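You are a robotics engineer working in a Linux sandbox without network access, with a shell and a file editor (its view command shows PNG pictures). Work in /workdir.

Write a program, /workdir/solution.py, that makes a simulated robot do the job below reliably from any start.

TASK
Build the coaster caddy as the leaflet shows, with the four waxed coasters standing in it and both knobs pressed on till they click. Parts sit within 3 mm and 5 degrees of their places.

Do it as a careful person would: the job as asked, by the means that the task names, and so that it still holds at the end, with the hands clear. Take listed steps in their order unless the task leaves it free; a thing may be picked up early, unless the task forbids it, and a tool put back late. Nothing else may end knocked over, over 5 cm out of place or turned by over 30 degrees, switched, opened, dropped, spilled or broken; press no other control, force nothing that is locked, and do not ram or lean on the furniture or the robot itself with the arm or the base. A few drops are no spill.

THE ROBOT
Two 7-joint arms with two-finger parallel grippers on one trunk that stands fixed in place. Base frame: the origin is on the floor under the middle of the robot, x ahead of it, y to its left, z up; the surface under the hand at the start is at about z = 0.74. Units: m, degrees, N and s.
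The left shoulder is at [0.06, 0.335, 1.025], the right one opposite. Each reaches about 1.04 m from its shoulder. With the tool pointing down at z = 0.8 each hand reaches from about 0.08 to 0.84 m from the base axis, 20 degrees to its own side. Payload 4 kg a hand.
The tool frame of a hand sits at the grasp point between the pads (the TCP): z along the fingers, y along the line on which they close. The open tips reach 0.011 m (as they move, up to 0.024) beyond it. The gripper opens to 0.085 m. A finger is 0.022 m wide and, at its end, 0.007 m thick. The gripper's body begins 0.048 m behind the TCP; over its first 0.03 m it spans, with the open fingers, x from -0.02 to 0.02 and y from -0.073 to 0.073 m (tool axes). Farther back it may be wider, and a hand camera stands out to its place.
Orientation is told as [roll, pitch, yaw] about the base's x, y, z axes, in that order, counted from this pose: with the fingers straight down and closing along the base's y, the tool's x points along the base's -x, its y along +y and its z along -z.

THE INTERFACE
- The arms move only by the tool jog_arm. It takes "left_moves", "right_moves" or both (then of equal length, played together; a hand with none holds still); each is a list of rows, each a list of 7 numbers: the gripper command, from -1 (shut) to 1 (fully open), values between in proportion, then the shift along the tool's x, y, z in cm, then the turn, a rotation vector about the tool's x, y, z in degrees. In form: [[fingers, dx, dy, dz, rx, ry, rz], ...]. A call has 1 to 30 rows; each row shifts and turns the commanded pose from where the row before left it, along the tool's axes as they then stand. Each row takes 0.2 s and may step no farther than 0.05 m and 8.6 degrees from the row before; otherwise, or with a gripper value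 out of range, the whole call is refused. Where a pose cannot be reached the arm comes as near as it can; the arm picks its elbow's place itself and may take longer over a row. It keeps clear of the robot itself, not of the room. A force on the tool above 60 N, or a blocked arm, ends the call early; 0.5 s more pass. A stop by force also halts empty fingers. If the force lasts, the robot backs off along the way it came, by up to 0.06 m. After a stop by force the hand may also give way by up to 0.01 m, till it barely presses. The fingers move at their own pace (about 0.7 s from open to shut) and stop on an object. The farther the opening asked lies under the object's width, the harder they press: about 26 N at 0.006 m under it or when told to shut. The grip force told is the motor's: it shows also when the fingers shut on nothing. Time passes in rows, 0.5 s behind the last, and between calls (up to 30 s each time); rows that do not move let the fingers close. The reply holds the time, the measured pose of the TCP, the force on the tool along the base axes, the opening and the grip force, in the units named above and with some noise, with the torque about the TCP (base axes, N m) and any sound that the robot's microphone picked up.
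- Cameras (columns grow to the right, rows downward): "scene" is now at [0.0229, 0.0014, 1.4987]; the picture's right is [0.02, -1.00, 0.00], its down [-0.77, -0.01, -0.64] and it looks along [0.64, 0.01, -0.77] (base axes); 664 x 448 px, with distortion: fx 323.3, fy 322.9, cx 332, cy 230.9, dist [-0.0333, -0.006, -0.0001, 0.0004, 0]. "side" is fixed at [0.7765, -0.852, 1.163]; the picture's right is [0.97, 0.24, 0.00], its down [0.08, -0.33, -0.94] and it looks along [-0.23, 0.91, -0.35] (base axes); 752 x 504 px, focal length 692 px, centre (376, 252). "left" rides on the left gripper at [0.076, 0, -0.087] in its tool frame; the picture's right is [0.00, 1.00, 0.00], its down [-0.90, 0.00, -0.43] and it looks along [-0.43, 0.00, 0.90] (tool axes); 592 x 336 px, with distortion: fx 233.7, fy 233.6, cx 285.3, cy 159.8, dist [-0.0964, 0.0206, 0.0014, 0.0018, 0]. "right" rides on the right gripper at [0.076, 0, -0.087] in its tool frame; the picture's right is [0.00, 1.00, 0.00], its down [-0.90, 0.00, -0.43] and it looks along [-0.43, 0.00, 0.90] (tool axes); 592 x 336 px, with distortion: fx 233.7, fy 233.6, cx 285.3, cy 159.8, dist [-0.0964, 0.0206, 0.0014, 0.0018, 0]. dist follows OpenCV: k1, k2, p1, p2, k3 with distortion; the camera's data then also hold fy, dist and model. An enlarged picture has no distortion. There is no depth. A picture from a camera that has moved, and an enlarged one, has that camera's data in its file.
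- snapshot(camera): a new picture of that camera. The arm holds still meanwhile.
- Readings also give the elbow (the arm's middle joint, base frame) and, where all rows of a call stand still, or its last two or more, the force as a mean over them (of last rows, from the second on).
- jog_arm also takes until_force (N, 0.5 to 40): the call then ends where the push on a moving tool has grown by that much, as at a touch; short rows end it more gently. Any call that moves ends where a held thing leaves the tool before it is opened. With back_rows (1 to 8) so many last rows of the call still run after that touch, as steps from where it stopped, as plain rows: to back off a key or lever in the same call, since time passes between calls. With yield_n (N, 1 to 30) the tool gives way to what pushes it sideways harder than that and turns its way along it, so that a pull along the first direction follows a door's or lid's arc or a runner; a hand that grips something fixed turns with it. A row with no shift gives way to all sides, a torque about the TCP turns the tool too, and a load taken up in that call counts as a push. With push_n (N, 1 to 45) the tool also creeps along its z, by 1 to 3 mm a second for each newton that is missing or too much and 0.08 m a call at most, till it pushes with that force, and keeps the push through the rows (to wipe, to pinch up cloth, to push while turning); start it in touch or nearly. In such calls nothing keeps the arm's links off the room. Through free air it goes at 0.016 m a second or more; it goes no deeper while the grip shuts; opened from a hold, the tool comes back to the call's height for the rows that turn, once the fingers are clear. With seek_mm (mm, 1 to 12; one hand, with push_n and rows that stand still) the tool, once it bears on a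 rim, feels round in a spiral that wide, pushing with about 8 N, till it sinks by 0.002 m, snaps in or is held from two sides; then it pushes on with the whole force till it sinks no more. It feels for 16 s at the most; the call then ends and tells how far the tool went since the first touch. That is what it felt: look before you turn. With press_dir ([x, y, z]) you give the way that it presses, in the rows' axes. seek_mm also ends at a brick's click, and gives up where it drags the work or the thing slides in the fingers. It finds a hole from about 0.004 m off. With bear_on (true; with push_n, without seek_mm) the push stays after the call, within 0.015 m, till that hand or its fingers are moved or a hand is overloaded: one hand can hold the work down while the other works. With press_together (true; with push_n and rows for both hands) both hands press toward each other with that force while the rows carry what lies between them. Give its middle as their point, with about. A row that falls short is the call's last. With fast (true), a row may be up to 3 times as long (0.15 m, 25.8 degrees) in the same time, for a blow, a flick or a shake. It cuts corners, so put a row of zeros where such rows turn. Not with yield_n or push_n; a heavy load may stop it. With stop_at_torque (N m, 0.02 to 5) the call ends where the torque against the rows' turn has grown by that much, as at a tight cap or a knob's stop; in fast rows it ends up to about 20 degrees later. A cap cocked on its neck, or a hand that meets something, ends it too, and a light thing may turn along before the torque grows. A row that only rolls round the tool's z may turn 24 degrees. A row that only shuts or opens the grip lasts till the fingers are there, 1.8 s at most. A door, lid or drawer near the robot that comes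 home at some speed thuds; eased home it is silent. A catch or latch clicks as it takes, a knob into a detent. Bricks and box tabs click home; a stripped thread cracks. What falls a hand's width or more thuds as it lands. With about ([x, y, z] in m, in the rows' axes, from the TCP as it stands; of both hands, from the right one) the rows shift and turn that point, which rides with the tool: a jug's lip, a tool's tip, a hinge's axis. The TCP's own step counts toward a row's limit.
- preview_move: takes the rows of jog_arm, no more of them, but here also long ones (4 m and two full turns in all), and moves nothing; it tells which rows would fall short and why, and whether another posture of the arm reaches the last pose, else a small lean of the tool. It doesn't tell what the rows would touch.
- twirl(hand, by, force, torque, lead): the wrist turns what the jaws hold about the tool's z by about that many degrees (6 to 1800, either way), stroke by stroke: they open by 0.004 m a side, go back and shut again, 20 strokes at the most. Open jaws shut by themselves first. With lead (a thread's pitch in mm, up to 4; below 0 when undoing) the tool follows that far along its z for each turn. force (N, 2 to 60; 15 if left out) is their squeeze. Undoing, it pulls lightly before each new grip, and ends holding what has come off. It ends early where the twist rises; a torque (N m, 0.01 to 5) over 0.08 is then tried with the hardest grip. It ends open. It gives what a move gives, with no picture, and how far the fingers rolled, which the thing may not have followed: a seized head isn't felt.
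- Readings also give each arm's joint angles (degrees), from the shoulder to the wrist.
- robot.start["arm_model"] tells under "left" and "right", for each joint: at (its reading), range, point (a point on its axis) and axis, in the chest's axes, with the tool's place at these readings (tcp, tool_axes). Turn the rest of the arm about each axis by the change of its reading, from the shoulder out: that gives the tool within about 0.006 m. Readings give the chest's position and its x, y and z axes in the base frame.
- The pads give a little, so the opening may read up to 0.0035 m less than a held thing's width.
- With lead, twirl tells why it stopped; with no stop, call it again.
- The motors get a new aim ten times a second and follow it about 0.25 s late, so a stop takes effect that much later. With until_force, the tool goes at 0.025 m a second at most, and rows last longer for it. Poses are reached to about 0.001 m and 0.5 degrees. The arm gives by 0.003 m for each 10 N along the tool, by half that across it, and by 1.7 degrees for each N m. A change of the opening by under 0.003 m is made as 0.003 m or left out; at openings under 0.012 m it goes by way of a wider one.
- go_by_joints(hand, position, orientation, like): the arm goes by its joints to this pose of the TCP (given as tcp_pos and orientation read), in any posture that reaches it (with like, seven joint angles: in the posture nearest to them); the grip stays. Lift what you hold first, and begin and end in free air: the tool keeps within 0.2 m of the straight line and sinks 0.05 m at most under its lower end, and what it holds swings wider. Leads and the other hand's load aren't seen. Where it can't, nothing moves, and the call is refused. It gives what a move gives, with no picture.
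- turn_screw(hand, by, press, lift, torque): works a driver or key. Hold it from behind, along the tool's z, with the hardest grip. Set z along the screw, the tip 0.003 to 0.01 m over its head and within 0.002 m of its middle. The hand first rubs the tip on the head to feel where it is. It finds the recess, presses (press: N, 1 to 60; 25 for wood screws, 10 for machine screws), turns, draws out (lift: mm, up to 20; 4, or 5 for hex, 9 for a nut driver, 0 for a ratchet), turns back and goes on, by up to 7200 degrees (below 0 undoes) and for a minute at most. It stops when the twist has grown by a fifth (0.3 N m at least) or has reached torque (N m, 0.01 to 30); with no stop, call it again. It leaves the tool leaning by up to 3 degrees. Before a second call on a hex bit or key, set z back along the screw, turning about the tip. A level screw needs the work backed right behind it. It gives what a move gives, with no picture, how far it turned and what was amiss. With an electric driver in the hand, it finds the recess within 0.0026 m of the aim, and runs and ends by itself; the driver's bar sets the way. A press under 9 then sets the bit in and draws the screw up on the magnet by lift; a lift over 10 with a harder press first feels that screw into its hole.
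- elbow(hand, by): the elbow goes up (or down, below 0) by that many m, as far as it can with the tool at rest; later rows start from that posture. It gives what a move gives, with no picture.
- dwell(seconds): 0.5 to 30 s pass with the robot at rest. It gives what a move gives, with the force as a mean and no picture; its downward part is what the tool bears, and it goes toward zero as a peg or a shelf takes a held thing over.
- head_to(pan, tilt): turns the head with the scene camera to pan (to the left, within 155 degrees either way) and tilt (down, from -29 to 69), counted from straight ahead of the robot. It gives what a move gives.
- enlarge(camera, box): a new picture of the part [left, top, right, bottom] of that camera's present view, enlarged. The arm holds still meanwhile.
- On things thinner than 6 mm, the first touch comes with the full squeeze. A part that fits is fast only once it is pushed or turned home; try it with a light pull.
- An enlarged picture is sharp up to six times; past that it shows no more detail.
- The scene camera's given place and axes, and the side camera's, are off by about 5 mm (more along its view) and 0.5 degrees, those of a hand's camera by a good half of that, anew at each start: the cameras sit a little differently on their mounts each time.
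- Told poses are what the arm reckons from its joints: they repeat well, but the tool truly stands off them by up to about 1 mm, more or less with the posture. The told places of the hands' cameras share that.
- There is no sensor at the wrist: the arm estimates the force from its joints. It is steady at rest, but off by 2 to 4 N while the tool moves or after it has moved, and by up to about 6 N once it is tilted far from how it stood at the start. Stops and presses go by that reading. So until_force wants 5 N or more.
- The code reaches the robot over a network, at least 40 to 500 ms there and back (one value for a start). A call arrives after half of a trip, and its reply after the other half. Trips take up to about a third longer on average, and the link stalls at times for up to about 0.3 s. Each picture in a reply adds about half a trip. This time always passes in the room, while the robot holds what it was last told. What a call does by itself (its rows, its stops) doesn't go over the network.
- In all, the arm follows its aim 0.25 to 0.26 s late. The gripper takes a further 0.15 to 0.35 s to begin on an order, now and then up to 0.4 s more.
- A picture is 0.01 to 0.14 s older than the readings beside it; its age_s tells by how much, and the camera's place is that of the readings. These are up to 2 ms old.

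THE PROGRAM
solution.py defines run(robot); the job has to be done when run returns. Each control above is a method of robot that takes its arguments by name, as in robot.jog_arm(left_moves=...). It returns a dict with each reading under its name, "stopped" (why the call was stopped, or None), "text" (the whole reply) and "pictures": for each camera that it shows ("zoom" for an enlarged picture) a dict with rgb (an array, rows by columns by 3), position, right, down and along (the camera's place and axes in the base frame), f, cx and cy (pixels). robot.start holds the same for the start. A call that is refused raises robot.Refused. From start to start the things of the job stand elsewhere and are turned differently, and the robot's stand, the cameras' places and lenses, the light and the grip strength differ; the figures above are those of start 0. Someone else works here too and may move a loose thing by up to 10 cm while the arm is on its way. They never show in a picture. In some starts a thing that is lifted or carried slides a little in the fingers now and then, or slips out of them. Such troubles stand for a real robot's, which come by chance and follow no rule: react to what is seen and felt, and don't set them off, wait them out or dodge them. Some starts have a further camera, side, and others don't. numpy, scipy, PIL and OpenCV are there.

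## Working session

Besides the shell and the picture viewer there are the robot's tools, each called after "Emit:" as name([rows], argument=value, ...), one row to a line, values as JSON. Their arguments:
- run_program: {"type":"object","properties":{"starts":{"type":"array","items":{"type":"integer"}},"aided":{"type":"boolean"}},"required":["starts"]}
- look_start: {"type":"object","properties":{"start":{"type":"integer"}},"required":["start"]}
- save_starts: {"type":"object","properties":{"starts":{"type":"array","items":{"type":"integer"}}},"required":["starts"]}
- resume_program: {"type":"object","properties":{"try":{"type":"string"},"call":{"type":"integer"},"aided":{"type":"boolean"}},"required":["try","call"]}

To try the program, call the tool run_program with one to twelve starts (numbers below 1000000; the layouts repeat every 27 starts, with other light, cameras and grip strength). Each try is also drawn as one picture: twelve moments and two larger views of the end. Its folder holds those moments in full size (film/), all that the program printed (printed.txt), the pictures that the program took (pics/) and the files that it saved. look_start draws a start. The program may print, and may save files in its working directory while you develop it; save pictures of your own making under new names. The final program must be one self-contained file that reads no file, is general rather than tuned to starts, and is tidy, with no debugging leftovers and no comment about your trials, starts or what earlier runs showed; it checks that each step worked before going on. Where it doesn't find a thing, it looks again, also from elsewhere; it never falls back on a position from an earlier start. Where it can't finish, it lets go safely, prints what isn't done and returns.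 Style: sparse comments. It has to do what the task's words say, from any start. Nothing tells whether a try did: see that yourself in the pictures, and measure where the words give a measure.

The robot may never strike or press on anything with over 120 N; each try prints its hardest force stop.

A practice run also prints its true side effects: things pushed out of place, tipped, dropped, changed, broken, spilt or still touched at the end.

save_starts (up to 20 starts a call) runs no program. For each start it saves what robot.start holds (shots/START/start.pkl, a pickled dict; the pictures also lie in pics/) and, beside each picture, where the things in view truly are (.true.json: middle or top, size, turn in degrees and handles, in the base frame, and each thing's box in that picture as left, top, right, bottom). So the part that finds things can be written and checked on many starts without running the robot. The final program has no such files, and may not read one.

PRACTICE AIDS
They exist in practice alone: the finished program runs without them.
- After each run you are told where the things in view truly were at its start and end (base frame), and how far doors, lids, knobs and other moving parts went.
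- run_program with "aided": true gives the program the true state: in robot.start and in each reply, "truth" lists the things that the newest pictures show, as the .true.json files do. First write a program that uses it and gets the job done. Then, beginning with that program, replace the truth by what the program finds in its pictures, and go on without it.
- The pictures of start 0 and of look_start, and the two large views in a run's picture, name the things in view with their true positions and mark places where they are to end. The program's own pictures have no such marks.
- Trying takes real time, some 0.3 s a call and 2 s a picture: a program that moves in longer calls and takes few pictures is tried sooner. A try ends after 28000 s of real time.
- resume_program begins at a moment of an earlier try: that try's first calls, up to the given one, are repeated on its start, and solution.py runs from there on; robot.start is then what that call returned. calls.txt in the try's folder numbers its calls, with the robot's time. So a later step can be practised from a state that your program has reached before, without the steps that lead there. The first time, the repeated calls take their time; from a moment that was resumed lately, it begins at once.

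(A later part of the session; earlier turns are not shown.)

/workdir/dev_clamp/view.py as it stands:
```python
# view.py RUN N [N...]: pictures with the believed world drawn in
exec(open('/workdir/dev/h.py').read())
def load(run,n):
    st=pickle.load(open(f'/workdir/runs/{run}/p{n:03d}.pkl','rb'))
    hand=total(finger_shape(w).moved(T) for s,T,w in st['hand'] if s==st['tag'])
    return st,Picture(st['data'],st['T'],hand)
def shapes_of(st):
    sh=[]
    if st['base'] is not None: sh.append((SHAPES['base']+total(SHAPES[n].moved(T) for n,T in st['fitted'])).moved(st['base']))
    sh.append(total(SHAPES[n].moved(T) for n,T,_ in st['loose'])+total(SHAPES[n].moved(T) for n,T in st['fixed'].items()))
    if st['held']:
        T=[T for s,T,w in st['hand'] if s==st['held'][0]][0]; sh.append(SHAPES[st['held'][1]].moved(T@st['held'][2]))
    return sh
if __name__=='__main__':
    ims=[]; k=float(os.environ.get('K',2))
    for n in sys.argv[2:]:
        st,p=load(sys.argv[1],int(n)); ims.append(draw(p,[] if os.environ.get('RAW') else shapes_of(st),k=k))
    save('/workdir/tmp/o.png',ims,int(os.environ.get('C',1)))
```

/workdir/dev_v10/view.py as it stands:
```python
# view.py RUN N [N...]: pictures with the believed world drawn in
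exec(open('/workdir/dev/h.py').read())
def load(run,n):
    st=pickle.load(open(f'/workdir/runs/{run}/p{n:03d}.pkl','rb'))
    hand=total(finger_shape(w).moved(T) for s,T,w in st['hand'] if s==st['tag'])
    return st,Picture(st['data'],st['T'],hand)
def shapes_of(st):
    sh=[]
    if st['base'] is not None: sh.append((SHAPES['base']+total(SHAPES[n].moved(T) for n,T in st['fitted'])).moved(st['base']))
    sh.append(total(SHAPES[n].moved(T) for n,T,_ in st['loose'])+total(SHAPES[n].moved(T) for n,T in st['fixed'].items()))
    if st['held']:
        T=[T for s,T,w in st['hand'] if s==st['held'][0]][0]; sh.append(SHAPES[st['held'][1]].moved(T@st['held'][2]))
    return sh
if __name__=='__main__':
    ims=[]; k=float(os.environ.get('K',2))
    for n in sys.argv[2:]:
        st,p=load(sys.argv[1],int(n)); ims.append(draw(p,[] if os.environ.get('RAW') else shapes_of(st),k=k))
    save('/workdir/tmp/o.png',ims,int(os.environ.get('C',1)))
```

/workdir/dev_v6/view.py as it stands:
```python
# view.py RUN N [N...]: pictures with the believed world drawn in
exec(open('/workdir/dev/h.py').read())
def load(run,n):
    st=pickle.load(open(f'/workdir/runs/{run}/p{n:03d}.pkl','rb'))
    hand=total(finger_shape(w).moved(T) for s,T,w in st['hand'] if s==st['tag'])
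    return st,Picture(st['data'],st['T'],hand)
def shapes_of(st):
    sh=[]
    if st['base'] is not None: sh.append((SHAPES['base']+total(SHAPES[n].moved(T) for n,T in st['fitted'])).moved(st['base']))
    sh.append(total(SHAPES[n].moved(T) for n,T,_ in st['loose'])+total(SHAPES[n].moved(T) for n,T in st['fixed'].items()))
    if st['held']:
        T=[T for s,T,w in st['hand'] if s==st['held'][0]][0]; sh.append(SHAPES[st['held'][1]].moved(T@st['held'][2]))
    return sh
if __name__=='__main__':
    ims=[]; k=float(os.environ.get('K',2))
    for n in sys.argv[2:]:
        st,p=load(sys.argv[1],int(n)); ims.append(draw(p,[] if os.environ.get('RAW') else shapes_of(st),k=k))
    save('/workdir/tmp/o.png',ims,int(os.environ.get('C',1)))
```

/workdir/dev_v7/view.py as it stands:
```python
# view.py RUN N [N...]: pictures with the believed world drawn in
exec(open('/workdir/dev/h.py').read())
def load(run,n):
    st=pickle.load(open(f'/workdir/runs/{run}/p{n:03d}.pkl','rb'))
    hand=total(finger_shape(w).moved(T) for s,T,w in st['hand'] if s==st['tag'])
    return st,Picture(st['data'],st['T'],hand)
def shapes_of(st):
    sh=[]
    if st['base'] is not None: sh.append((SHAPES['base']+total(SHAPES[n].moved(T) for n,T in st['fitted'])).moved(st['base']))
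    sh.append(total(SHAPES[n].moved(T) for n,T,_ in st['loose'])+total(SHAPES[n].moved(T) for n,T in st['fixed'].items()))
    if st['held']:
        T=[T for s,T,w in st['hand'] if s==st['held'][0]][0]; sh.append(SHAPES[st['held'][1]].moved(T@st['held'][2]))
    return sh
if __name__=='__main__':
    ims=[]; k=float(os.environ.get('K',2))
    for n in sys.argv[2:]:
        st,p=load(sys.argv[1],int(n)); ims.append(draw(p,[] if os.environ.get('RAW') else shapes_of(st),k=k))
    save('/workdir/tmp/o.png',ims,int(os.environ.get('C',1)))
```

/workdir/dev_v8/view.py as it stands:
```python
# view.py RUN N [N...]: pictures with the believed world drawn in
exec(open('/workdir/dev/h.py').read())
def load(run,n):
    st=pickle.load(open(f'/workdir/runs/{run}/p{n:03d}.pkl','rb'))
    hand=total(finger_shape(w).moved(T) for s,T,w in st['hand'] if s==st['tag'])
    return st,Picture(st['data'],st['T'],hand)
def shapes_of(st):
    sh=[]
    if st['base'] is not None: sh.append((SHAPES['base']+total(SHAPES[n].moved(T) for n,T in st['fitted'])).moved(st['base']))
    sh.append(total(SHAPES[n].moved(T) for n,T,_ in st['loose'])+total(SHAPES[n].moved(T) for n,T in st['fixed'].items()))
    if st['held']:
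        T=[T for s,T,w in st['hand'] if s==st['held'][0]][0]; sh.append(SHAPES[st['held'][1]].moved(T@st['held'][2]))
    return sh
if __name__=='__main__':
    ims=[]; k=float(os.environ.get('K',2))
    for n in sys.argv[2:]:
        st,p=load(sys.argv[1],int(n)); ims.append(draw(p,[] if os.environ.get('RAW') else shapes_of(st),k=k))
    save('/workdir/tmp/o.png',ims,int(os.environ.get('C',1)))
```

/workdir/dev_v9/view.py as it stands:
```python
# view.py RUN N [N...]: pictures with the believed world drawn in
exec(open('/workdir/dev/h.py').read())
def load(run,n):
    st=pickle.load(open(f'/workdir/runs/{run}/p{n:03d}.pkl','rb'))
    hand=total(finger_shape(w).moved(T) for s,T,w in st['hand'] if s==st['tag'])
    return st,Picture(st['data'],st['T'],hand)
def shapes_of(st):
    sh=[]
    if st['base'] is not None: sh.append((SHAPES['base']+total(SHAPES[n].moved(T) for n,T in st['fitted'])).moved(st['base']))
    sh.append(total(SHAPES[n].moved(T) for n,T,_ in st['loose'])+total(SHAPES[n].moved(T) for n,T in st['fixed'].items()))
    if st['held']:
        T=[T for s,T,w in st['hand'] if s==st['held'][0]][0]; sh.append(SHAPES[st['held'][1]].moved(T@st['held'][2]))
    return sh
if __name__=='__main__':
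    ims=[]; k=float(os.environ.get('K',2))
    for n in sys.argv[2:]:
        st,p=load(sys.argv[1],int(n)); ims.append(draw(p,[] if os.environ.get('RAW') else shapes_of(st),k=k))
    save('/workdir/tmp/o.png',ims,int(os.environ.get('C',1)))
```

```bash
cd /workdir; grep -n "LOCATED\|locate " runs/064_start200/log.txt runs/064_start211/log.txt | cut -c1-220; K=1.6 C=1 python3 dev/view.py 064_start211 181 264
```

```text
runs/064_start200/log.txt:378: 491   locate score 0.41 match 0.79 n 622 (379.5 -138.0 739.2 | [  0.3  -0.1 -54.1])
runs/064_start200/log.txt:379: 491 LOCATED handle bar True loose [('(379.5 -138.0 740.0 | [  0.    0.  -54.1])', array([ 379.5, -138. ,  746. ]))] fitted 8
runs/064_start211/log.txt:286: 407   locate score 0.20 match 0.65 n 354 (669.5 5.3 840.9 | [-179.9   -0.  -132.3])
runs/064_start211/log.txt:287: 407 LOCATED coaster True loose [] fitted 6
runs/064_start211/log.txt:402: 587   locate score 0.19 match 0.68 n 360 (706.7 -31.7 841.1 | [ 180.    -0.2 -132.1])
runs/064_start211/log.txt:403: 587 LOCATED coaster True loose [] fitted 8
```

View /workdir/tmp/o.png

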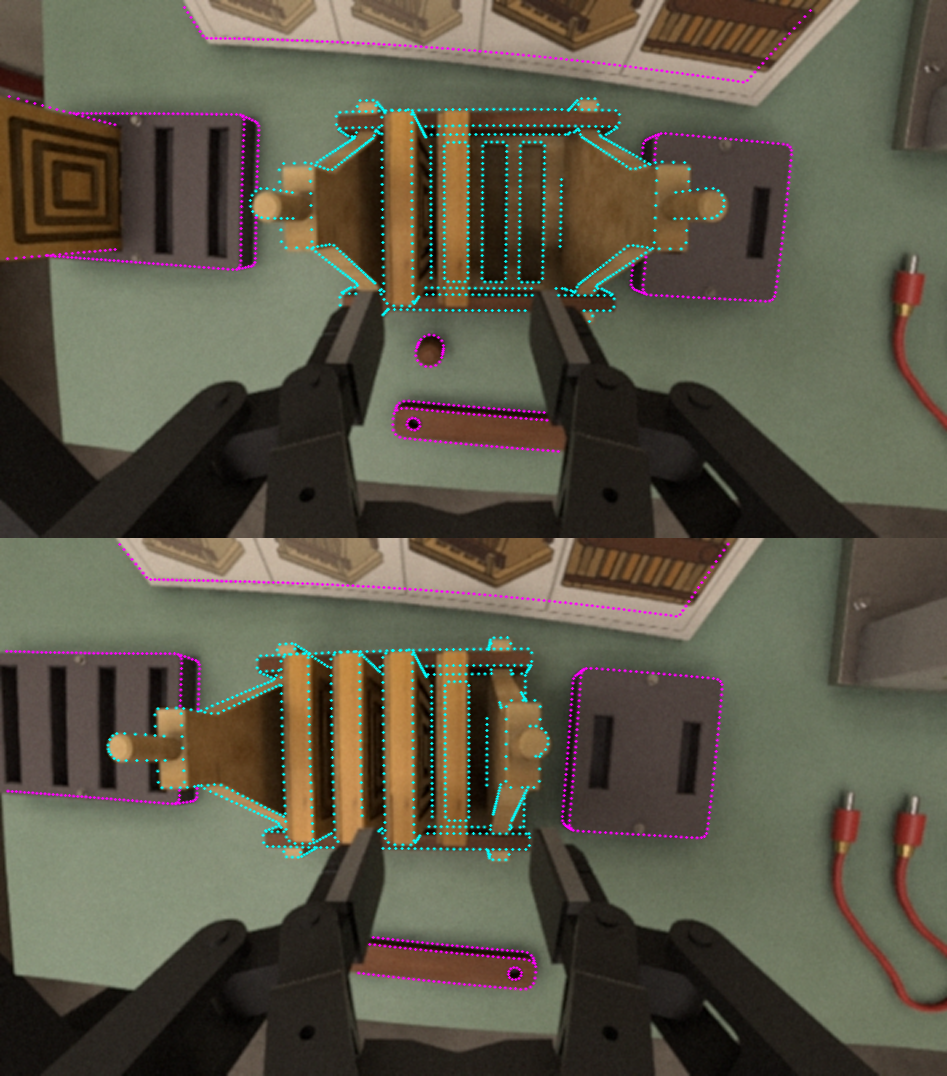

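```bash
cd /workdir; cat > dev/mkdrop.sh <<'E'
#!/bin/sh
# mkdrop.sh N "weights"
cd /workdir; { cat dev/p[0-9]_*.py dev/dbg.py; echo "_DROP_N = $1"; [ -n "$2" ] && echo "_DROP_P = [$2]"; cat dev/drop.py; } > solution.py; python3 -m py_compile solution.py
E
chmod +x dev/mkdrop.sh; dev/mkdrop.sh 2 "1.3,1.3,1.2,1.2,1,1,1,1,1,0.8,0.8"
```

```text
(no output)
```

Emit:
run_program(starts=[140,141,142,143,144,145,146,147,148,149,150,151], aided=true)

```text
start 140: the program ran to its end; ended at 865 s after 469 calls; force stops 0; side effects: none; picture: runs/065_start140/film.png
truly, at the start (base frame, m): caddy base middle [0.428, -0.176, 0.75], turned -90.0 degrees; waxed coaster middle [0.435, 0.149, 0.792], turned 0.0 degrees; waxed coaster middle [0.435, 0.103, 0.792], turned 0.0 degrees; waxed coaster middle [0.435, 0.057, 0.792], turned 0.0 degrees; waxed coaster middle [0.435, 0.011, 0.792], turned 0.0 degrees; caddy end piece middle [0.435, -0.323, 0.83], turned -90.0 degrees; caddy rail middle [0.236, 0.072, 0.751], turned -90.0 degrees; caddy end piece middle [0.435, -0.387, 0.83], turned -90.0 degrees; caddy rail middle [0.304, 0.105, 0.751], turned 84.0 degrees; caddy handle bar middle [0.296, -0.132, 0.746], turned -83.0 degrees; caddy knob middle [0.328, -0.273, 0.751], turned 63.0 degrees; caddy knob middle [0.467, -0.452, 0.751], turned 112.0 degrees; red hose plug middle [0.395, -0.528, 0.747], turned -90.0 degrees; coaster caddy leaflet middle [0.631, -0.092, 0.873], turned -94.0 degrees; red hose plug middle [0.395, -0.582, 0.747], turned -90.0 degrees; green hose plug middle [0.395, -0.64, 0.747], turned -90.0 degrees
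truly, at the end (base frame, m): caddy base middle [0.43, -0.179, 0.75], turned -91.0 degrees; waxed coaster middle [0.429, -0.218, 0.793], turned 179.0 degrees; waxed coaster middle [0.43, -0.192, 0.793], turned 179.0 degrees; waxed coaster middle [0.429, -0.166, 0.793], turned 179.0 degrees; waxed coaster middle [0.43, -0.14, 0.793], turned 89.0 degrees; caddy end piece middle [0.431, -0.113, 0.831], turned 90.0 degrees; caddy rail middle [0.485, -0.179, 0.787], turned -91.0 degrees; caddy end piece middle [0.429, -0.245, 0.831], turned -91.0 degrees; caddy rail middle [0.375, -0.178, 0.787], turned 89.0 degrees; caddy handle bar middle [0.429, -0.179, 0.898], turned -91.0 degrees; caddy knob middle [0.431, -0.113, 0.915], turned 63.0 degrees; caddy knob middle [0.429, -0.245, 0.915], turned 110.0 degrees; green trainer hose middle [0.303, -0.705, 0.744]; red trainer hose middle [0.303, -0.593, 0.744]; green hose plug middle [0.395, -0.694, 0.747], turned -90.0 degrees; green hose plug middle [0.395, -0.64, 0.747], turned -90.0 degrees
solution.py:2225: UserWarning: Gimbal lock detected. Setting third angle to zero since it is not possible to uniquely determine all angles.
  r = f(self, *a, **k); after(self, r, *a); return r

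start 141: the program ran to its end; ended at 925 s after 450 calls; force stops 0; side effects: none; picture: runs/065_start141/film.png
truly, at the start (base frame, m): caddy base middle [0.509, 0.028, 0.75], turned 177.0 degrees; waxed coaster middle [0.535, 0.299, 0.792], turned 0.0 degrees; waxed coaster middle [0.535, 0.253, 0.792], turned 0.0 degrees; waxed coaster middle [0.535, 0.207, 0.792], turned 0.0 degrees; waxed coaster middle [0.535, 0.161, 0.792], turned 0.0 degrees; caddy end piece middle [0.535, -0.173, 0.83], turned -90.0 degrees; caddy rail middle [0.385, 0.213, 0.751], turned 103.0 degrees; caddy end piece middle [0.535, -0.237, 0.83], turned -90.0 degrees; caddy rail middle [0.367, 0.021, 0.751], turned -73.0 degrees; caddy handle bar middle [0.398, -0.257, 0.746], turned -65.0 degrees; caddy knob middle [0.476, -0.106, 0.751], turned 128.0 degrees; caddy knob middle [0.594, -0.323, 0.751], turned 1.0 degrees; coaster caddy leaflet middle [0.731, 0.076, 0.873], turned -92.0 degrees; red hose plug middle [0.495, -0.378, 0.747], turned -90.0 degrees; red hose plug middle [0.495, -0.432, 0.747], turned -90.0 degrees; red trainer hose middle [0.403, -0.443, 0.744]
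truly, at the end (base frame, m): caddy base middle [0.511, 0.027, 0.75], turned 176.0 degrees; waxed coaster middle [0.472, 0.03, 0.793], turned 86.0 degrees; waxed coaster middle [0.498, 0.028, 0.793], turned 87.0 degrees; waxed coaster middle [0.524, 0.027, 0.793], turned 86.0 degrees; waxed coaster middle [0.55, 0.025, 0.793], turned 86.0 degrees; caddy end piece middle [0.445, 0.032, 0.831], turned 176.0 degrees; caddy rail middle [0.515, 0.083, 0.787], turned -4.0 degrees; caddy end piece middle [0.577, 0.024, 0.831], turned -4.0 degrees; caddy rail middle [0.508, -0.028, 0.787], turned -4.0 degrees; caddy handle bar middle [0.511, 0.027, 0.898], turned -3.0 degrees; caddy knob middle [0.445, 0.032, 0.915], turned 155.0 degrees; caddy knob middle [0.577, 0.024, 0.915], turned 15.0 degrees
solution.py:2225: UserWarning: Gimbal lock detected. Setting third angle to zero since it is not possible to uniquely determine all angles.
  r = f(self, *a, **k); after(self, r, *a); return r

start 142: the program ran to its end; ended at 768 s after 402 calls; force stops 0; side effects: none; picture: runs/065_start142/film.png
truly, at the start (base frame, m): caddy base middle [0.46, -0.092, 0.75], turned 81.0 degrees; waxed coaster middle [0.485, 0.199, 0.792], turned 0.0 degrees; waxed coaster middle [0.485, 0.153, 0.792], turned 0.0 degrees; waxed coaster middle [0.485, 0.107, 0.792], turned 0.0 degrees; waxed coaster middle [0.485, 0.061, 0.792], turned 0.0 degrees; caddy end piece middle [0.485, -0.273, 0.83], turned -90.0 degrees; caddy rail middle [0.298, 0.094, 0.751], turned -102.0 degrees; caddy end piece middle [0.485, -0.337, 0.83], turned -90.0 degrees; caddy rail middle [0.366, 0.11, 0.751], turned -106.0 degrees; caddy handle bar middle [0.311, -0.162, 0.746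], turned -103.0 degrees; caddy knob middle [0.405, -0.218, 0.751], turned -170.0 degrees; caddy knob middle [0.372, -0.291, 0.751], turned 72.0 degrees; red hose plug middle [0.445, -0.478, 0.747], turned -90.0 degrees; coaster caddy leaflet middle [0.679, -0.083, 0.873], turned -86.0 degrees; red hose plug middle [0.445, -0.532, 0.747], turned -90.0 degrees; red trainer hose middle [0.353, -0.543, 0.744]
truly, at the end (base frame, m): caddy base middle [0.453, -0.092, 0.75], turned 81.0 degrees; waxed coaster middle [0.458, -0.054, 0.793], turned -9.0 degrees; waxed coaster middle [0.455, -0.08, 0.793], turned -9.0 degrees; waxed coaster middle [0.451, -0.105, 0.793], turned -9.0 degrees; waxed coaster middle [0.448, -0.131, 0.793], turned -8.0 degrees; caddy end piece middle [0.444, -0.157, 0.831], turned -99.0 degrees; caddy rail middle [0.508, -0.101, 0.787], turned -99.0 degrees; caddy end piece middle [0.464, -0.027, 0.831], turned 81.0 degrees; caddy rail middle [0.399, -0.084, 0.787], turned -99.0 degrees; caddy handle bar middle [0.453, -0.092, 0.898], turned -99.0 degrees; caddy knob middle [0.464, -0.027, 0.915], turned -149.0 degrees; caddy knob middle [0.444, -0.157, 0.915], turned 93.0 degrees; green trainer hose middle [0.353, -0.655, 0.744]

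start 143: the program ran to its end; ended at 824 s after 421 calls; force stops 0; side effects: none; picture: runs/065_start143/film.png
truly, at the start (base frame, m): caddy base middle [0.403, -0.169, 0.75], turned -65.0 degrees; waxed coaster middle [0.435, 0.149, 0.792], turned 0.0 degrees; waxed coaster middle [0.435, 0.103, 0.792], turned 0.0 degrees; waxed coaster middle [0.435, 0.057, 0.792], turned 0.0 degrees; waxed coaster middle [0.435, 0.011, 0.792], turned 0.0 degrees; caddy end piece middle [0.435, -0.323, 0.83], turned -90.0 degrees; caddy rail middle [0.256, 0.03, 0.751], turned -84.0 degrees; caddy end piece middle [0.435, -0.387, 0.83], turned -90.0 degrees; caddy rail middle [0.311, 0.041, 0.751], turned 77.0 degrees; caddy handle bar middle [0.248, -0.444, 0.746], turned 93.0 degrees; caddy knob middle [0.46, -0.483, 0.751], turned 130.0 degrees; caddy knob middle [0.323, -0.371, 0.751], turned -129.0 degrees; coaster caddy leaflet middle [0.64, -0.115, 0.873], turned -93.0 degrees; red hose plug middle [0.395, -0.528, 0.747], turned -90.0 degrees; red hose plug middle [0.395, -0.582, 0.747], turned -90.0 degrees; green hose plug middle [0.395, -0.64, 0.747], turned -90.0 degrees
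truly, at the end (base frame, m): caddy base middle [0.407, -0.17, 0.75], turned -65.0 degrees; waxed coaster middle [0.424, -0.205, 0.793], turned 26.0 degrees; waxed coaster middle [0.413, -0.182, 0.793], turned 26.0 degrees; waxed coaster middle [0.402, -0.158, 0.793], turned 25.0 degrees; waxed coaster middle [0.391, -0.134, 0.793], turned 25.0 degrees; caddy end piece middle [0.379, -0.11, 0.831], turned -65.0 degrees; caddy rail middle [0.358, -0.193, 0.787], turned -64.0 degrees; caddy end piece middle [0.436, -0.229, 0.831], turned -65.0 degrees; caddy rail middle [0.458, -0.146, 0.787], turned 116.0 degrees; caddy handle bar middle [0.407, -0.169, 0.898], turned 116.0 degrees; caddy knob middle [0.436, -0.229, 0.915], turned 157.0 degrees; caddy knob middle [0.379, -0.11, 0.915], turned -103.0 degrees; green trainer hose middle [0.303, -0.705, 0.744]; red trainer hose middle [0.303, -0.593, 0.744]; green hose plug middle [0.395, -0.694, 0.747], turned -90.0 degrees; green hose plug middle [0.395, -0.64, 0.747], turned -90.0 degrees

start 144: the program ran to its end; ended at 893 s after 410 calls; force stops 0; side effects: none; picture: runs/065_start144/film.png
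truly, at the start (base frame, m): caddy base middle [0.529, -0.095, 0.75], turned 18.0 degrees; waxed coaster middle [0.535, 0.199, 0.792], turned 0.0 degrees; waxed coaster middle [0.535, 0.153, 0.792], turned 0.0 degrees; waxed coaster middle [0.535, 0.107, 0.792], turned 0.0 degrees; waxed coaster middle [0.535, 0.061, 0.792], turned 0.0 degrees; caddy end piece middle [0.535, -0.273, 0.83], turned -90.0 degrees; caddy rail middle [0.349, 0.134, 0.751], turned -93.0 degrees; caddy end piece middle [0.535, -0.337, 0.83], turned -90.0 degrees; caddy rail middle [0.421, 0.125, 0.751], turned -71.0 degrees; caddy handle bar middle [0.379, -0.125, 0.746], turned -90.0 degrees; caddy knob middle [0.674, -0.365, 0.751], turned 61.0 degrees; caddy knob middle [0.468, -0.395, 0.751], turned 156.0 degrees; coaster caddy leaflet middle [0.746, -0.106, 0.873], turned -90.0 degrees; red hose plug middle [0.495, -0.478, 0.747], turned -90.0 degrees; red hose plug middle [0.495, -0.532, 0.747], turned -90.0 degrees
truly, at the end (base frame, m): caddy base middle [0.533, -0.087, 0.75], turned 17.0 degrees; waxed coaster middle [0.57, -0.076, 0.793], turned -73.0 degrees; waxed coaster middle [0.545, -0.083, 0.793], turned -73.0 degrees; waxed coaster middle [0.52, -0.091, 0.793], turned -73.0 degrees; waxed coaster middle [0.495, -0.099, 0.793], turned -73.0 degrees; caddy end piece middle [0.596, -0.068, 0.831], turned -163.0 degrees; caddy rail middle [0.516, -0.035, 0.787], turned -163.0 degrees; caddy end piece middle [0.47, -0.107, 0.831], turned 17.0 degrees; caddy rail middle [0.549, -0.14, 0.787], turned -163.0 degrees; caddy handle bar middle [0.533, -0.087, 0.898], turned -163.0 degrees; caddy knob middle [0.596, -0.068, 0.915], turned 78.0 degrees; caddy knob middle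 [0.47, -0.107, 0.915], turned -156.0 degrees; green trainer hose middle [0.403, -0.655, 0.744]
solution.py:2225: UserWarning: Gimbal lock detected. Setting third angle to zero since it is not possible to uniquely determine all angles.
  r = f(self, *a, **k); after(self, r, *a); return r

start 145: the program ran to its end; ended at 843 s after 450 calls; force stops 0; side effects: none; picture: runs/065_start145/film.png
truly, at the start (base frame, m): caddy base middle [0.545, -0.016, 0.75], turned -76.0 degrees; waxed coaster middle [0.535, 0.299, 0.792], turned 0.0 degrees; waxed coaster middle [0.535, 0.253, 0.792], turned 0.0 degrees; waxed coaster middle [0.535, 0.207, 0.792], turned 0.0 degrees; waxed coaster middle [0.535, 0.161, 0.792], turned 0.0 degrees; caddy end piece middle [0.535, -0.173, 0.83], turned -90.0 degrees; caddy rail middle [0.386, 0.225, 0.751], turned -89.0 degrees; caddy end piece middle [0.535, -0.237, 0.83], turned -90.0 degrees; caddy rail middle [0.337, 0.2, 0.751], turned -84.0 degrees; caddy handle bar middle [0.399, 0.009, 0.746], turned -97.0 degrees; caddy knob middle [0.438, -0.273, 0.751], turned -180.0 degrees; caddy knob middle [0.398, -0.166, 0.751], turned 180.0 degrees; red hose plug middle [0.495, -0.378, 0.747], turned -90.0 degrees; coaster caddy leaflet middle [0.75, 0.017, 0.873], turned -91.0 degrees; red hose plug middle [0.495, -0.432, 0.747], turned -90.0 degrees; red trainer hose middle [0.403, -0.443, 0.744]
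truly, at the end (base frame, m): caddy base middle [0.541, -0.015, 0.75], turned -76.0 degrees; waxed coaster middle [0.55, -0.053, 0.793], turned 15.0 degrees; waxed coaster middle [0.544, -0.028, 0.793], turned 14.0 degrees; waxed coaster middle [0.537, -0.003, 0.793], turned 14.0 degrees; waxed coaster middle [0.532, 0.023, 0.793], turned 14.0 degrees; caddy end piece middle [0.525, 0.049, 0.831], turned -76.0 degrees; caddy rail middle [0.487, -0.029, 0.787], turned -76.0 degrees; caddy end piece middle [0.557, -0.08, 0.831], turned -76.0 degrees; caddy rail middle [0.594, -0.002, 0.787], turned -76.0 degrees; caddy handle bar middle [0.54, -0.016, 0.898], turned -76.0 degrees; caddy knob middle [0.525, 0.049, 0.915], turned -135.0 degrees; caddy knob middle [0.557, -0.08, 0.915], turned -166.0 degrees

start 146: the program ran to its end; ended at 850 s after 420 calls; force stops 0; side effects: none; picture: runs/065_start146/film.png
truly, at the start (base frame, m): caddy base middle [0.532, 0.032, 0.75], turned -90.0 degrees; waxed coaster middle [0.535, 0.299, 0.792], turned 0.0 degrees; waxed coaster middle [0.535, 0.253, 0.792], turned 0.0 degrees; waxed coaster middle [0.535, 0.207, 0.792], turned 0.0 degrees; waxed coaster middle [0.535, 0.161, 0.792], turned 0.0 degrees; caddy end piece middle [0.535, -0.173, 0.83], turned -90.0 degrees; caddy rail middle [0.372, 0.139, 0.751], turned -92.0 degrees; caddy end piece middle [0.535, -0.237, 0.83], turned -90.0 degrees; caddy rail middle [0.422, 0.196, 0.751], turned -85.0 degrees; caddy handle bar middle [0.393, -0.072, 0.746], turned -61.0 degrees; caddy knob middle [0.51, -0.307, 0.751], turned 37.0 degrees; caddy knob middle [0.515, -0.107, 0.751], turned -90.0 degrees; coaster caddy leaflet middle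 [0.72, -0.014, 0.873], turned -89.0 degrees; red hose plug middle [0.495, -0.378, 0.747], turned -90.0 degrees; red hose plug middle [0.495, -0.432, 0.747], turned -90.0 degrees; red trainer hose middle [0.403, -0.443, 0.744]
truly, at the end (base frame, m): caddy base middle [0.527, 0.033, 0.75], turned -90.0 degrees; waxed coaster middle [0.526, -0.006, 0.793], turned 1.0 degrees; waxed coaster middle [0.528, 0.019, 0.793], turned 1.0 degrees; waxed coaster middle [0.528, 0.045, 0.793], turned 0.0 degrees; waxed coaster middle [0.527, 0.072, 0.793], turned 0.0 degrees; caddy end piece middle [0.527, 0.099, 0.831], turned 90.0 degrees; caddy rail middle [0.472, 0.032, 0.787], turned -90.0 degrees; caddy end piece middle [0.528, -0.033, 0.831], turned -90.0 degrees; caddy rail middle [0.582, 0.033, 0.787], turned -90.0 degrees; caddy handle bar middle [0.527, 0.032, 0.898], turned -90.0 degrees; caddy knob middle [0.527, 0.099, 0.915], turned 68.0 degrees; caddy knob middle [0.528, -0.034, 0.915], turned -90.0 degrees

start 147: the program ran to its end; ended at 1211 s after 631 calls; force stops 0; side effects: none; picture: runs/065_start147/film.png
truly, at the start (base frame, m): caddy base middle [0.426, -0.101, 0.75], turned -88.0 degrees; waxed coaster middle [0.435, 0.199, 0.792], turned 0.0 degrees; waxed coaster middle [0.435, 0.153, 0.792], turned 0.0 degrees; waxed coaster middle [0.435, 0.107, 0.792], turned 0.0 degrees; waxed coaster middle [0.435, 0.061, 0.792], turned 0.0 degrees; caddy end piece middle [0.435, -0.273, 0.83], turned -90.0 degrees; caddy rail middle [0.27, 0.106, 0.751], turned -85.0 degrees; caddy end piece middle [0.435, -0.337, 0.83], turned -90.0 degrees; caddy rail middle [0.32, 0.068, 0.751], turned 85.0 degrees; caddy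 handle bar middle [0.27, -0.127, 0.746], turned -106.0 degrees; caddy knob middle [0.417, -0.402, 0.751], turned 158.0 degrees; caddy knob middle [0.276, -0.25, 0.751], turned 123.0 degrees; coaster caddy leaflet middle [0.637, -0.11, 0.873], turned -92.0 degrees; red hose plug middle [0.395, -0.478, 0.747], turned -90.0 degrees; red hose plug middle [0.395, -0.532, 0.747], turned -90.0 degrees; green hose plug middle [0.395, -0.59, 0.747], turned -90.0 degrees
truly, at the end (base frame, m): caddy base middle [0.43, -0.103, 0.75], turned -88.0 degrees; waxed coaster middle [0.429, -0.064, 0.793], turned -177.0 degrees; waxed coaster middle [0.429, -0.089, 0.793], turned -179.0 degrees; waxed coaster middle [0.431, -0.116, 0.793], turned -178.0 degrees; waxed coaster middle [0.431, -0.142, 0.793], turned 92.0 degrees; caddy end piece middle [0.428, -0.037, 0.831], turned -88.0 degrees; caddy rail middle [0.375, -0.105, 0.787], turned -88.0 degrees; caddy end piece middle [0.432, -0.168, 0.831], turned -88.0 degrees; caddy rail middle [0.485, -0.101, 0.787], turned 92.0 degrees; caddy handle bar middle [0.43, -0.103, 0.898], turned -88.0 degrees; caddy knob middle [0.432, -0.168, 0.915], turned -170.0 degrees; caddy knob middle [0.428, -0.038, 0.915], turned 154.0 degrees; green trainer hose middle [0.303, -0.655, 0.744]; red trainer hose middle [0.303, -0.543, 0.744]; green hose plug middle [0.395, -0.644, 0.747], turned -90.0 degrees

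start 148: the program ran to its end; ended at 965 s after 501 calls; force stops 0; side effects: none; picture: runs/065_start148/film.png
truly, at the start (base frame, m): caddy base middle [0.449, -0.134, 0.75], turned -100.0 degrees; waxed coaster middle [0.435, 0.199, 0.792], turned 0.0 degrees; waxed coaster middle [0.435, 0.153, 0.792], turned 0.0 degrees; waxed coaster middle [0.435, 0.107, 0.792], turned 0.0 degrees; waxed coaster middle [0.435, 0.061, 0.792], turned 0.0 degrees; caddy end piece middle [0.435, -0.273, 0.83], turned -90.0 degrees; caddy rail middle [0.271, 0.123, 0.751], turned -65.0 degrees; caddy end piece middle [0.435, -0.337, 0.83], turned -90.0 degrees; caddy rail middle [0.34, 0.06, 0.751], turned -89.0 degrees; caddy handle bar middle [0.29, -0.096, 0.746], turned -90.0 degrees; caddy knob middle [0.304, -0.23, 0.751], turned 146.0 degrees; caddy knob middle [0.234, -0.079, 0.751], turned -170.0 degrees; coaster caddy leaflet middle [0.646, -0.056, 0.873], turned -89.0 degrees; red hose plug middle [0.395, -0.478, 0.747], turned -90.0 degrees; red hose plug middle [0.395, -0.532, 0.747], turned -90.0 degrees
truly, at the end (base frame, m): caddy base middle [0.451, -0.137, 0.75], turned -100.0 degrees; waxed coaster middle [0.443, -0.175, 0.793], turned -10.0 degrees; waxed coaster middle [0.449, -0.149, 0.793], turned 170.0 degrees; waxed coaster middle [0.453, -0.124, 0.793], turned -10.0 degrees; waxed coaster middle [0.458, -0.098, 0.793], turned -10.0 degrees; caddy end piece middle [0.462, -0.072, 0.831], turned -100.0 degrees; caddy rail middle [0.397, -0.127, 0.787], turned -100.0 degrees; caddy end piece middle [0.44, -0.202, 0.831], turned -100.0 degrees; caddy rail middle [0.506, -0.146, 0.787], turned -100.0 degrees; caddy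 handle bar middle [0.451, -0.137, 0.898], turned -100.0 degrees; caddy knob middle [0.44, -0.202, 0.915], turned -137.0 degrees; caddy knob middle [0.462, -0.072, 0.915], turned 169.0 degrees; green trainer hose middle [0.303, -0.655, 0.744]; red trainer hose middle [0.303, -0.543, 0.744]; green hose plug middle [0.395, -0.644, 0.747], turned -90.0 degrees
solution.py:2225: UserWarning: Gimbal lock detected. Setting third angle to zero since it is not possible to uniquely determine all angles.
  r = f(self, *a, **k); after(self, r, *a); return r

start 149: the program ran to its end; ended at 903 s after 420 calls; force stops 0; side effects: none; picture: runs/065_start149/film.png
truly, at the start (base frame, m): caddy base middle [0.627, -0.101, 0.75], turned -100.0 degrees; waxed coaster middle [0.635, 0.199, 0.792], turned 0.0 degrees; waxed coaster middle [0.635, 0.153, 0.792], turned 0.0 degrees; waxed coaster middle [0.635, 0.107, 0.792], turned 0.0 degrees; waxed coaster middle [0.635, 0.061, 0.792], turned 0.0 degrees; caddy end piece middle [0.635, -0.273, 0.83], turned -90.0 degrees; caddy rail middle [0.456, 0.126, 0.751], turned -85.0 degrees; caddy end piece middle [0.635, -0.337, 0.83], turned -90.0 degrees; caddy rail middle [0.535, 0.096, 0.751], turned -93.0 degrees; caddy handle bar middle [0.494, -0.154, 0.746], turned 100.0 degrees; caddy knob middle [0.749, -0.363, 0.751], turned -60.0 degrees; caddy knob middle [0.531, -0.272, 0.751], turned -50.0 degrees; red hose plug middle [0.595, -0.478, 0.747], turned -90.0 degrees; red trainer hose middle [0.503, -0.543, 0.744]; red hose plug middle [0.595, -0.532, 0.747], turned -90.0 degrees; green hose plug middle [0.595, -0.59, 0.747], turned -90.0 degrees
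truly, at the end (base frame, m): caddy base middle [0.626, -0.103, 0.75], turned -98.0 degrees; waxed coaster middle [0.621, -0.141, 0.793], turned -8.0 degrees; waxed coaster middle [0.623, -0.116, 0.793], turned -8.0 degrees; waxed coaster middle [0.628, -0.09, 0.793], turned -8.0 degrees; waxed coaster middle [0.632, -0.064, 0.793], turned -8.0 degrees; caddy end piece middle [0.635, -0.037, 0.831], turned -98.0 degrees; caddy rail middle [0.571, -0.095, 0.787], turned -98.0 degrees; caddy end piece middle [0.616, -0.168, 0.831], turned -98.0 degrees; caddy rail middle [0.68, -0.11, 0.787], turned -98.0 degrees; caddy handle bar middle [0.625, -0.103, 0.898], turned 82.0 degrees; caddy knob middle [0.635, -0.037, 0.915], turned -38.0 degrees; caddy knob middle [0.616, -0.168, 0.915], turned -27.0 degrees

start 150: the program ran to its end; ended at 986 s after 476 calls; force stops 0; side effects: none; picture: runs/065_start150/film.png
truly, at the start (base frame, m): caddy base middle [0.435, -0.215, 0.75], turned 6.0 degrees; waxed coaster middle [0.435, 0.099, 0.792], turned 0.0 degrees; waxed coaster middle [0.435, 0.053, 0.792], turned 0.0 degrees; waxed coaster middle [0.435, 0.007, 0.792], turned 0.0 degrees; waxed coaster middle [0.435, -0.039, 0.792], turned 0.0 degrees; caddy end piece middle [0.435, -0.373, 0.83], turned -90.0 degrees; caddy rail middle [0.259, 0.021, 0.751], turned -78.0 degrees; caddy end piece middle [0.435, -0.437, 0.83], turned -90.0 degrees; caddy rail middle [0.323, 0.039, 0.751], turned -104.0 degrees; caddy handle bar middle [0.294, -0.338, 0.746], turned -81.0 degrees; caddy knob middle [0.446, -0.489, 0.751], turned 148.0 degrees; caddy knob middle [0.252, -0.494, 0.751], turned 120.0 degrees; red hose plug middle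 [0.395, -0.578, 0.747], turned -90.0 degrees; coaster caddy leaflet middle [0.643, -0.189, 0.873], turned -89.0 degrees; red hose plug middle [0.395, -0.632, 0.747], turned -90.0 degrees; green hose plug middle [0.395, -0.69, 0.747], turned -90.0 degrees
truly, at the end (base frame, m): caddy base middle [0.435, -0.213, 0.75], turned 4.0 degrees; waxed coaster middle [0.396, -0.215, 0.793], turned -86.0 degrees; waxed coaster middle [0.422, -0.213, 0.793], turned -86.0 degrees; waxed coaster middle [0.448, -0.212, 0.793], turned -176.0 degrees; waxed coaster middle [0.474, -0.211, 0.793], turned -87.0 degrees; caddy end piece middle [0.5, -0.208, 0.831], turned 4.0 degrees; caddy rail middle [0.431, -0.158, 0.787], turned -176.0 degrees; caddy end piece middle [0.369, -0.218, 0.831], turned 4.0 degrees; caddy rail middle [0.438, -0.268, 0.787], turned -176.0 degrees; caddy handle bar middle [0.434, -0.213, 0.898], turned 4.0 degrees; caddy knob middle [0.5, -0.208, 0.915], turned -178.0 degrees; caddy knob middle [0.369, -0.218, 0.915], turned 154.0 degrees; green trainer hose middle [0.303, -0.755, 0.744]; red trainer hose middle [0.303, -0.643, 0.744]; green hose plug middle [0.395, -0.744, 0.747], turned -90.0 degrees; green hose plug middle [0.395, -0.69, 0.747], turned -90.0 degrees

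start 151: the program ran to its end; ended at 835 s after 456 calls; force stops 0; side effects: none; picture: runs/065_start151/film.png
truly, at the start (base frame, m): caddy base middle [0.447, -0.208, 0.75], turned -97.0 degrees; waxed coaster middle [0.485, 0.149, 0.792], turned 0.0 degrees; waxed coaster middle [0.485, 0.103, 0.792], turned 0.0 degrees; waxed coaster middle [0.485, 0.057, 0.792], turned 0.0 degrees; waxed coaster middle [0.485, 0.011, 0.792], turned 0.0 degrees; caddy end piece middle [0.485, -0.323, 0.83], turned -90.0 degrees; caddy rail middle [0.291, -0.089, 0.751], turned 96.0 degrees; caddy end piece middle [0.485, -0.387, 0.83], turned -90.0 degrees; caddy rail middle [0.376, 0.075, 0.751], turned -73.0 degrees; caddy handle bar middle [0.34, -0.15, 0.746], turned -90.0 degrees; caddy knob middle [0.299, -0.37, 0.751], turned 160.0 degrees; caddy knob middle [0.348, -0.355, 0.751], turned -164.0 degrees; red hose plug middle [0.445, -0.528, 0.747], turned -90.0 degrees; red hose plug middle [0.445, -0.582, 0.747], turned -90.0 degrees; red trainer hose middle [0.353, -0.593, 0.744]; green hose plug middle [0.445, -0.64, 0.747], turned -90.0 degrees
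truly, at the end (base frame, m): caddy base middle [0.445, -0.209, 0.75], turned -96.0 degrees; waxed coaster middle [0.442, -0.248, 0.793], turned -6.0 degrees; waxed coaster middle [0.444, -0.222, 0.793], turned -5.0 degrees; waxed coaster middle [0.447, -0.196, 0.793], turned -6.0 degrees; waxed coaster middle [0.449, -0.17, 0.793], turned -6.0 degrees; caddy end piece middle [0.452, -0.143, 0.831], turned -95.0 degrees; caddy rail middle [0.39, -0.204, 0.787], turned 84.0 degrees; caddy end piece middle [0.439, -0.275, 0.831], turned 85.0 degrees; caddy rail middle [0.5, -0.214, 0.787], turned -96.0 degrees; caddy handle bar middle [0.445, -0.209, 0.898], turned -96.0 degrees; caddy knob middle [0.452, -0.143, 0.915], turned 124.0 degrees; caddy knob middle [0.439, -0.275, 0.915], turned -140.0 degrees; green trainer hose middle [0.353, -0.705, 0.744]; red trainer hose middle [0.353, -0.593, 0.744]
```

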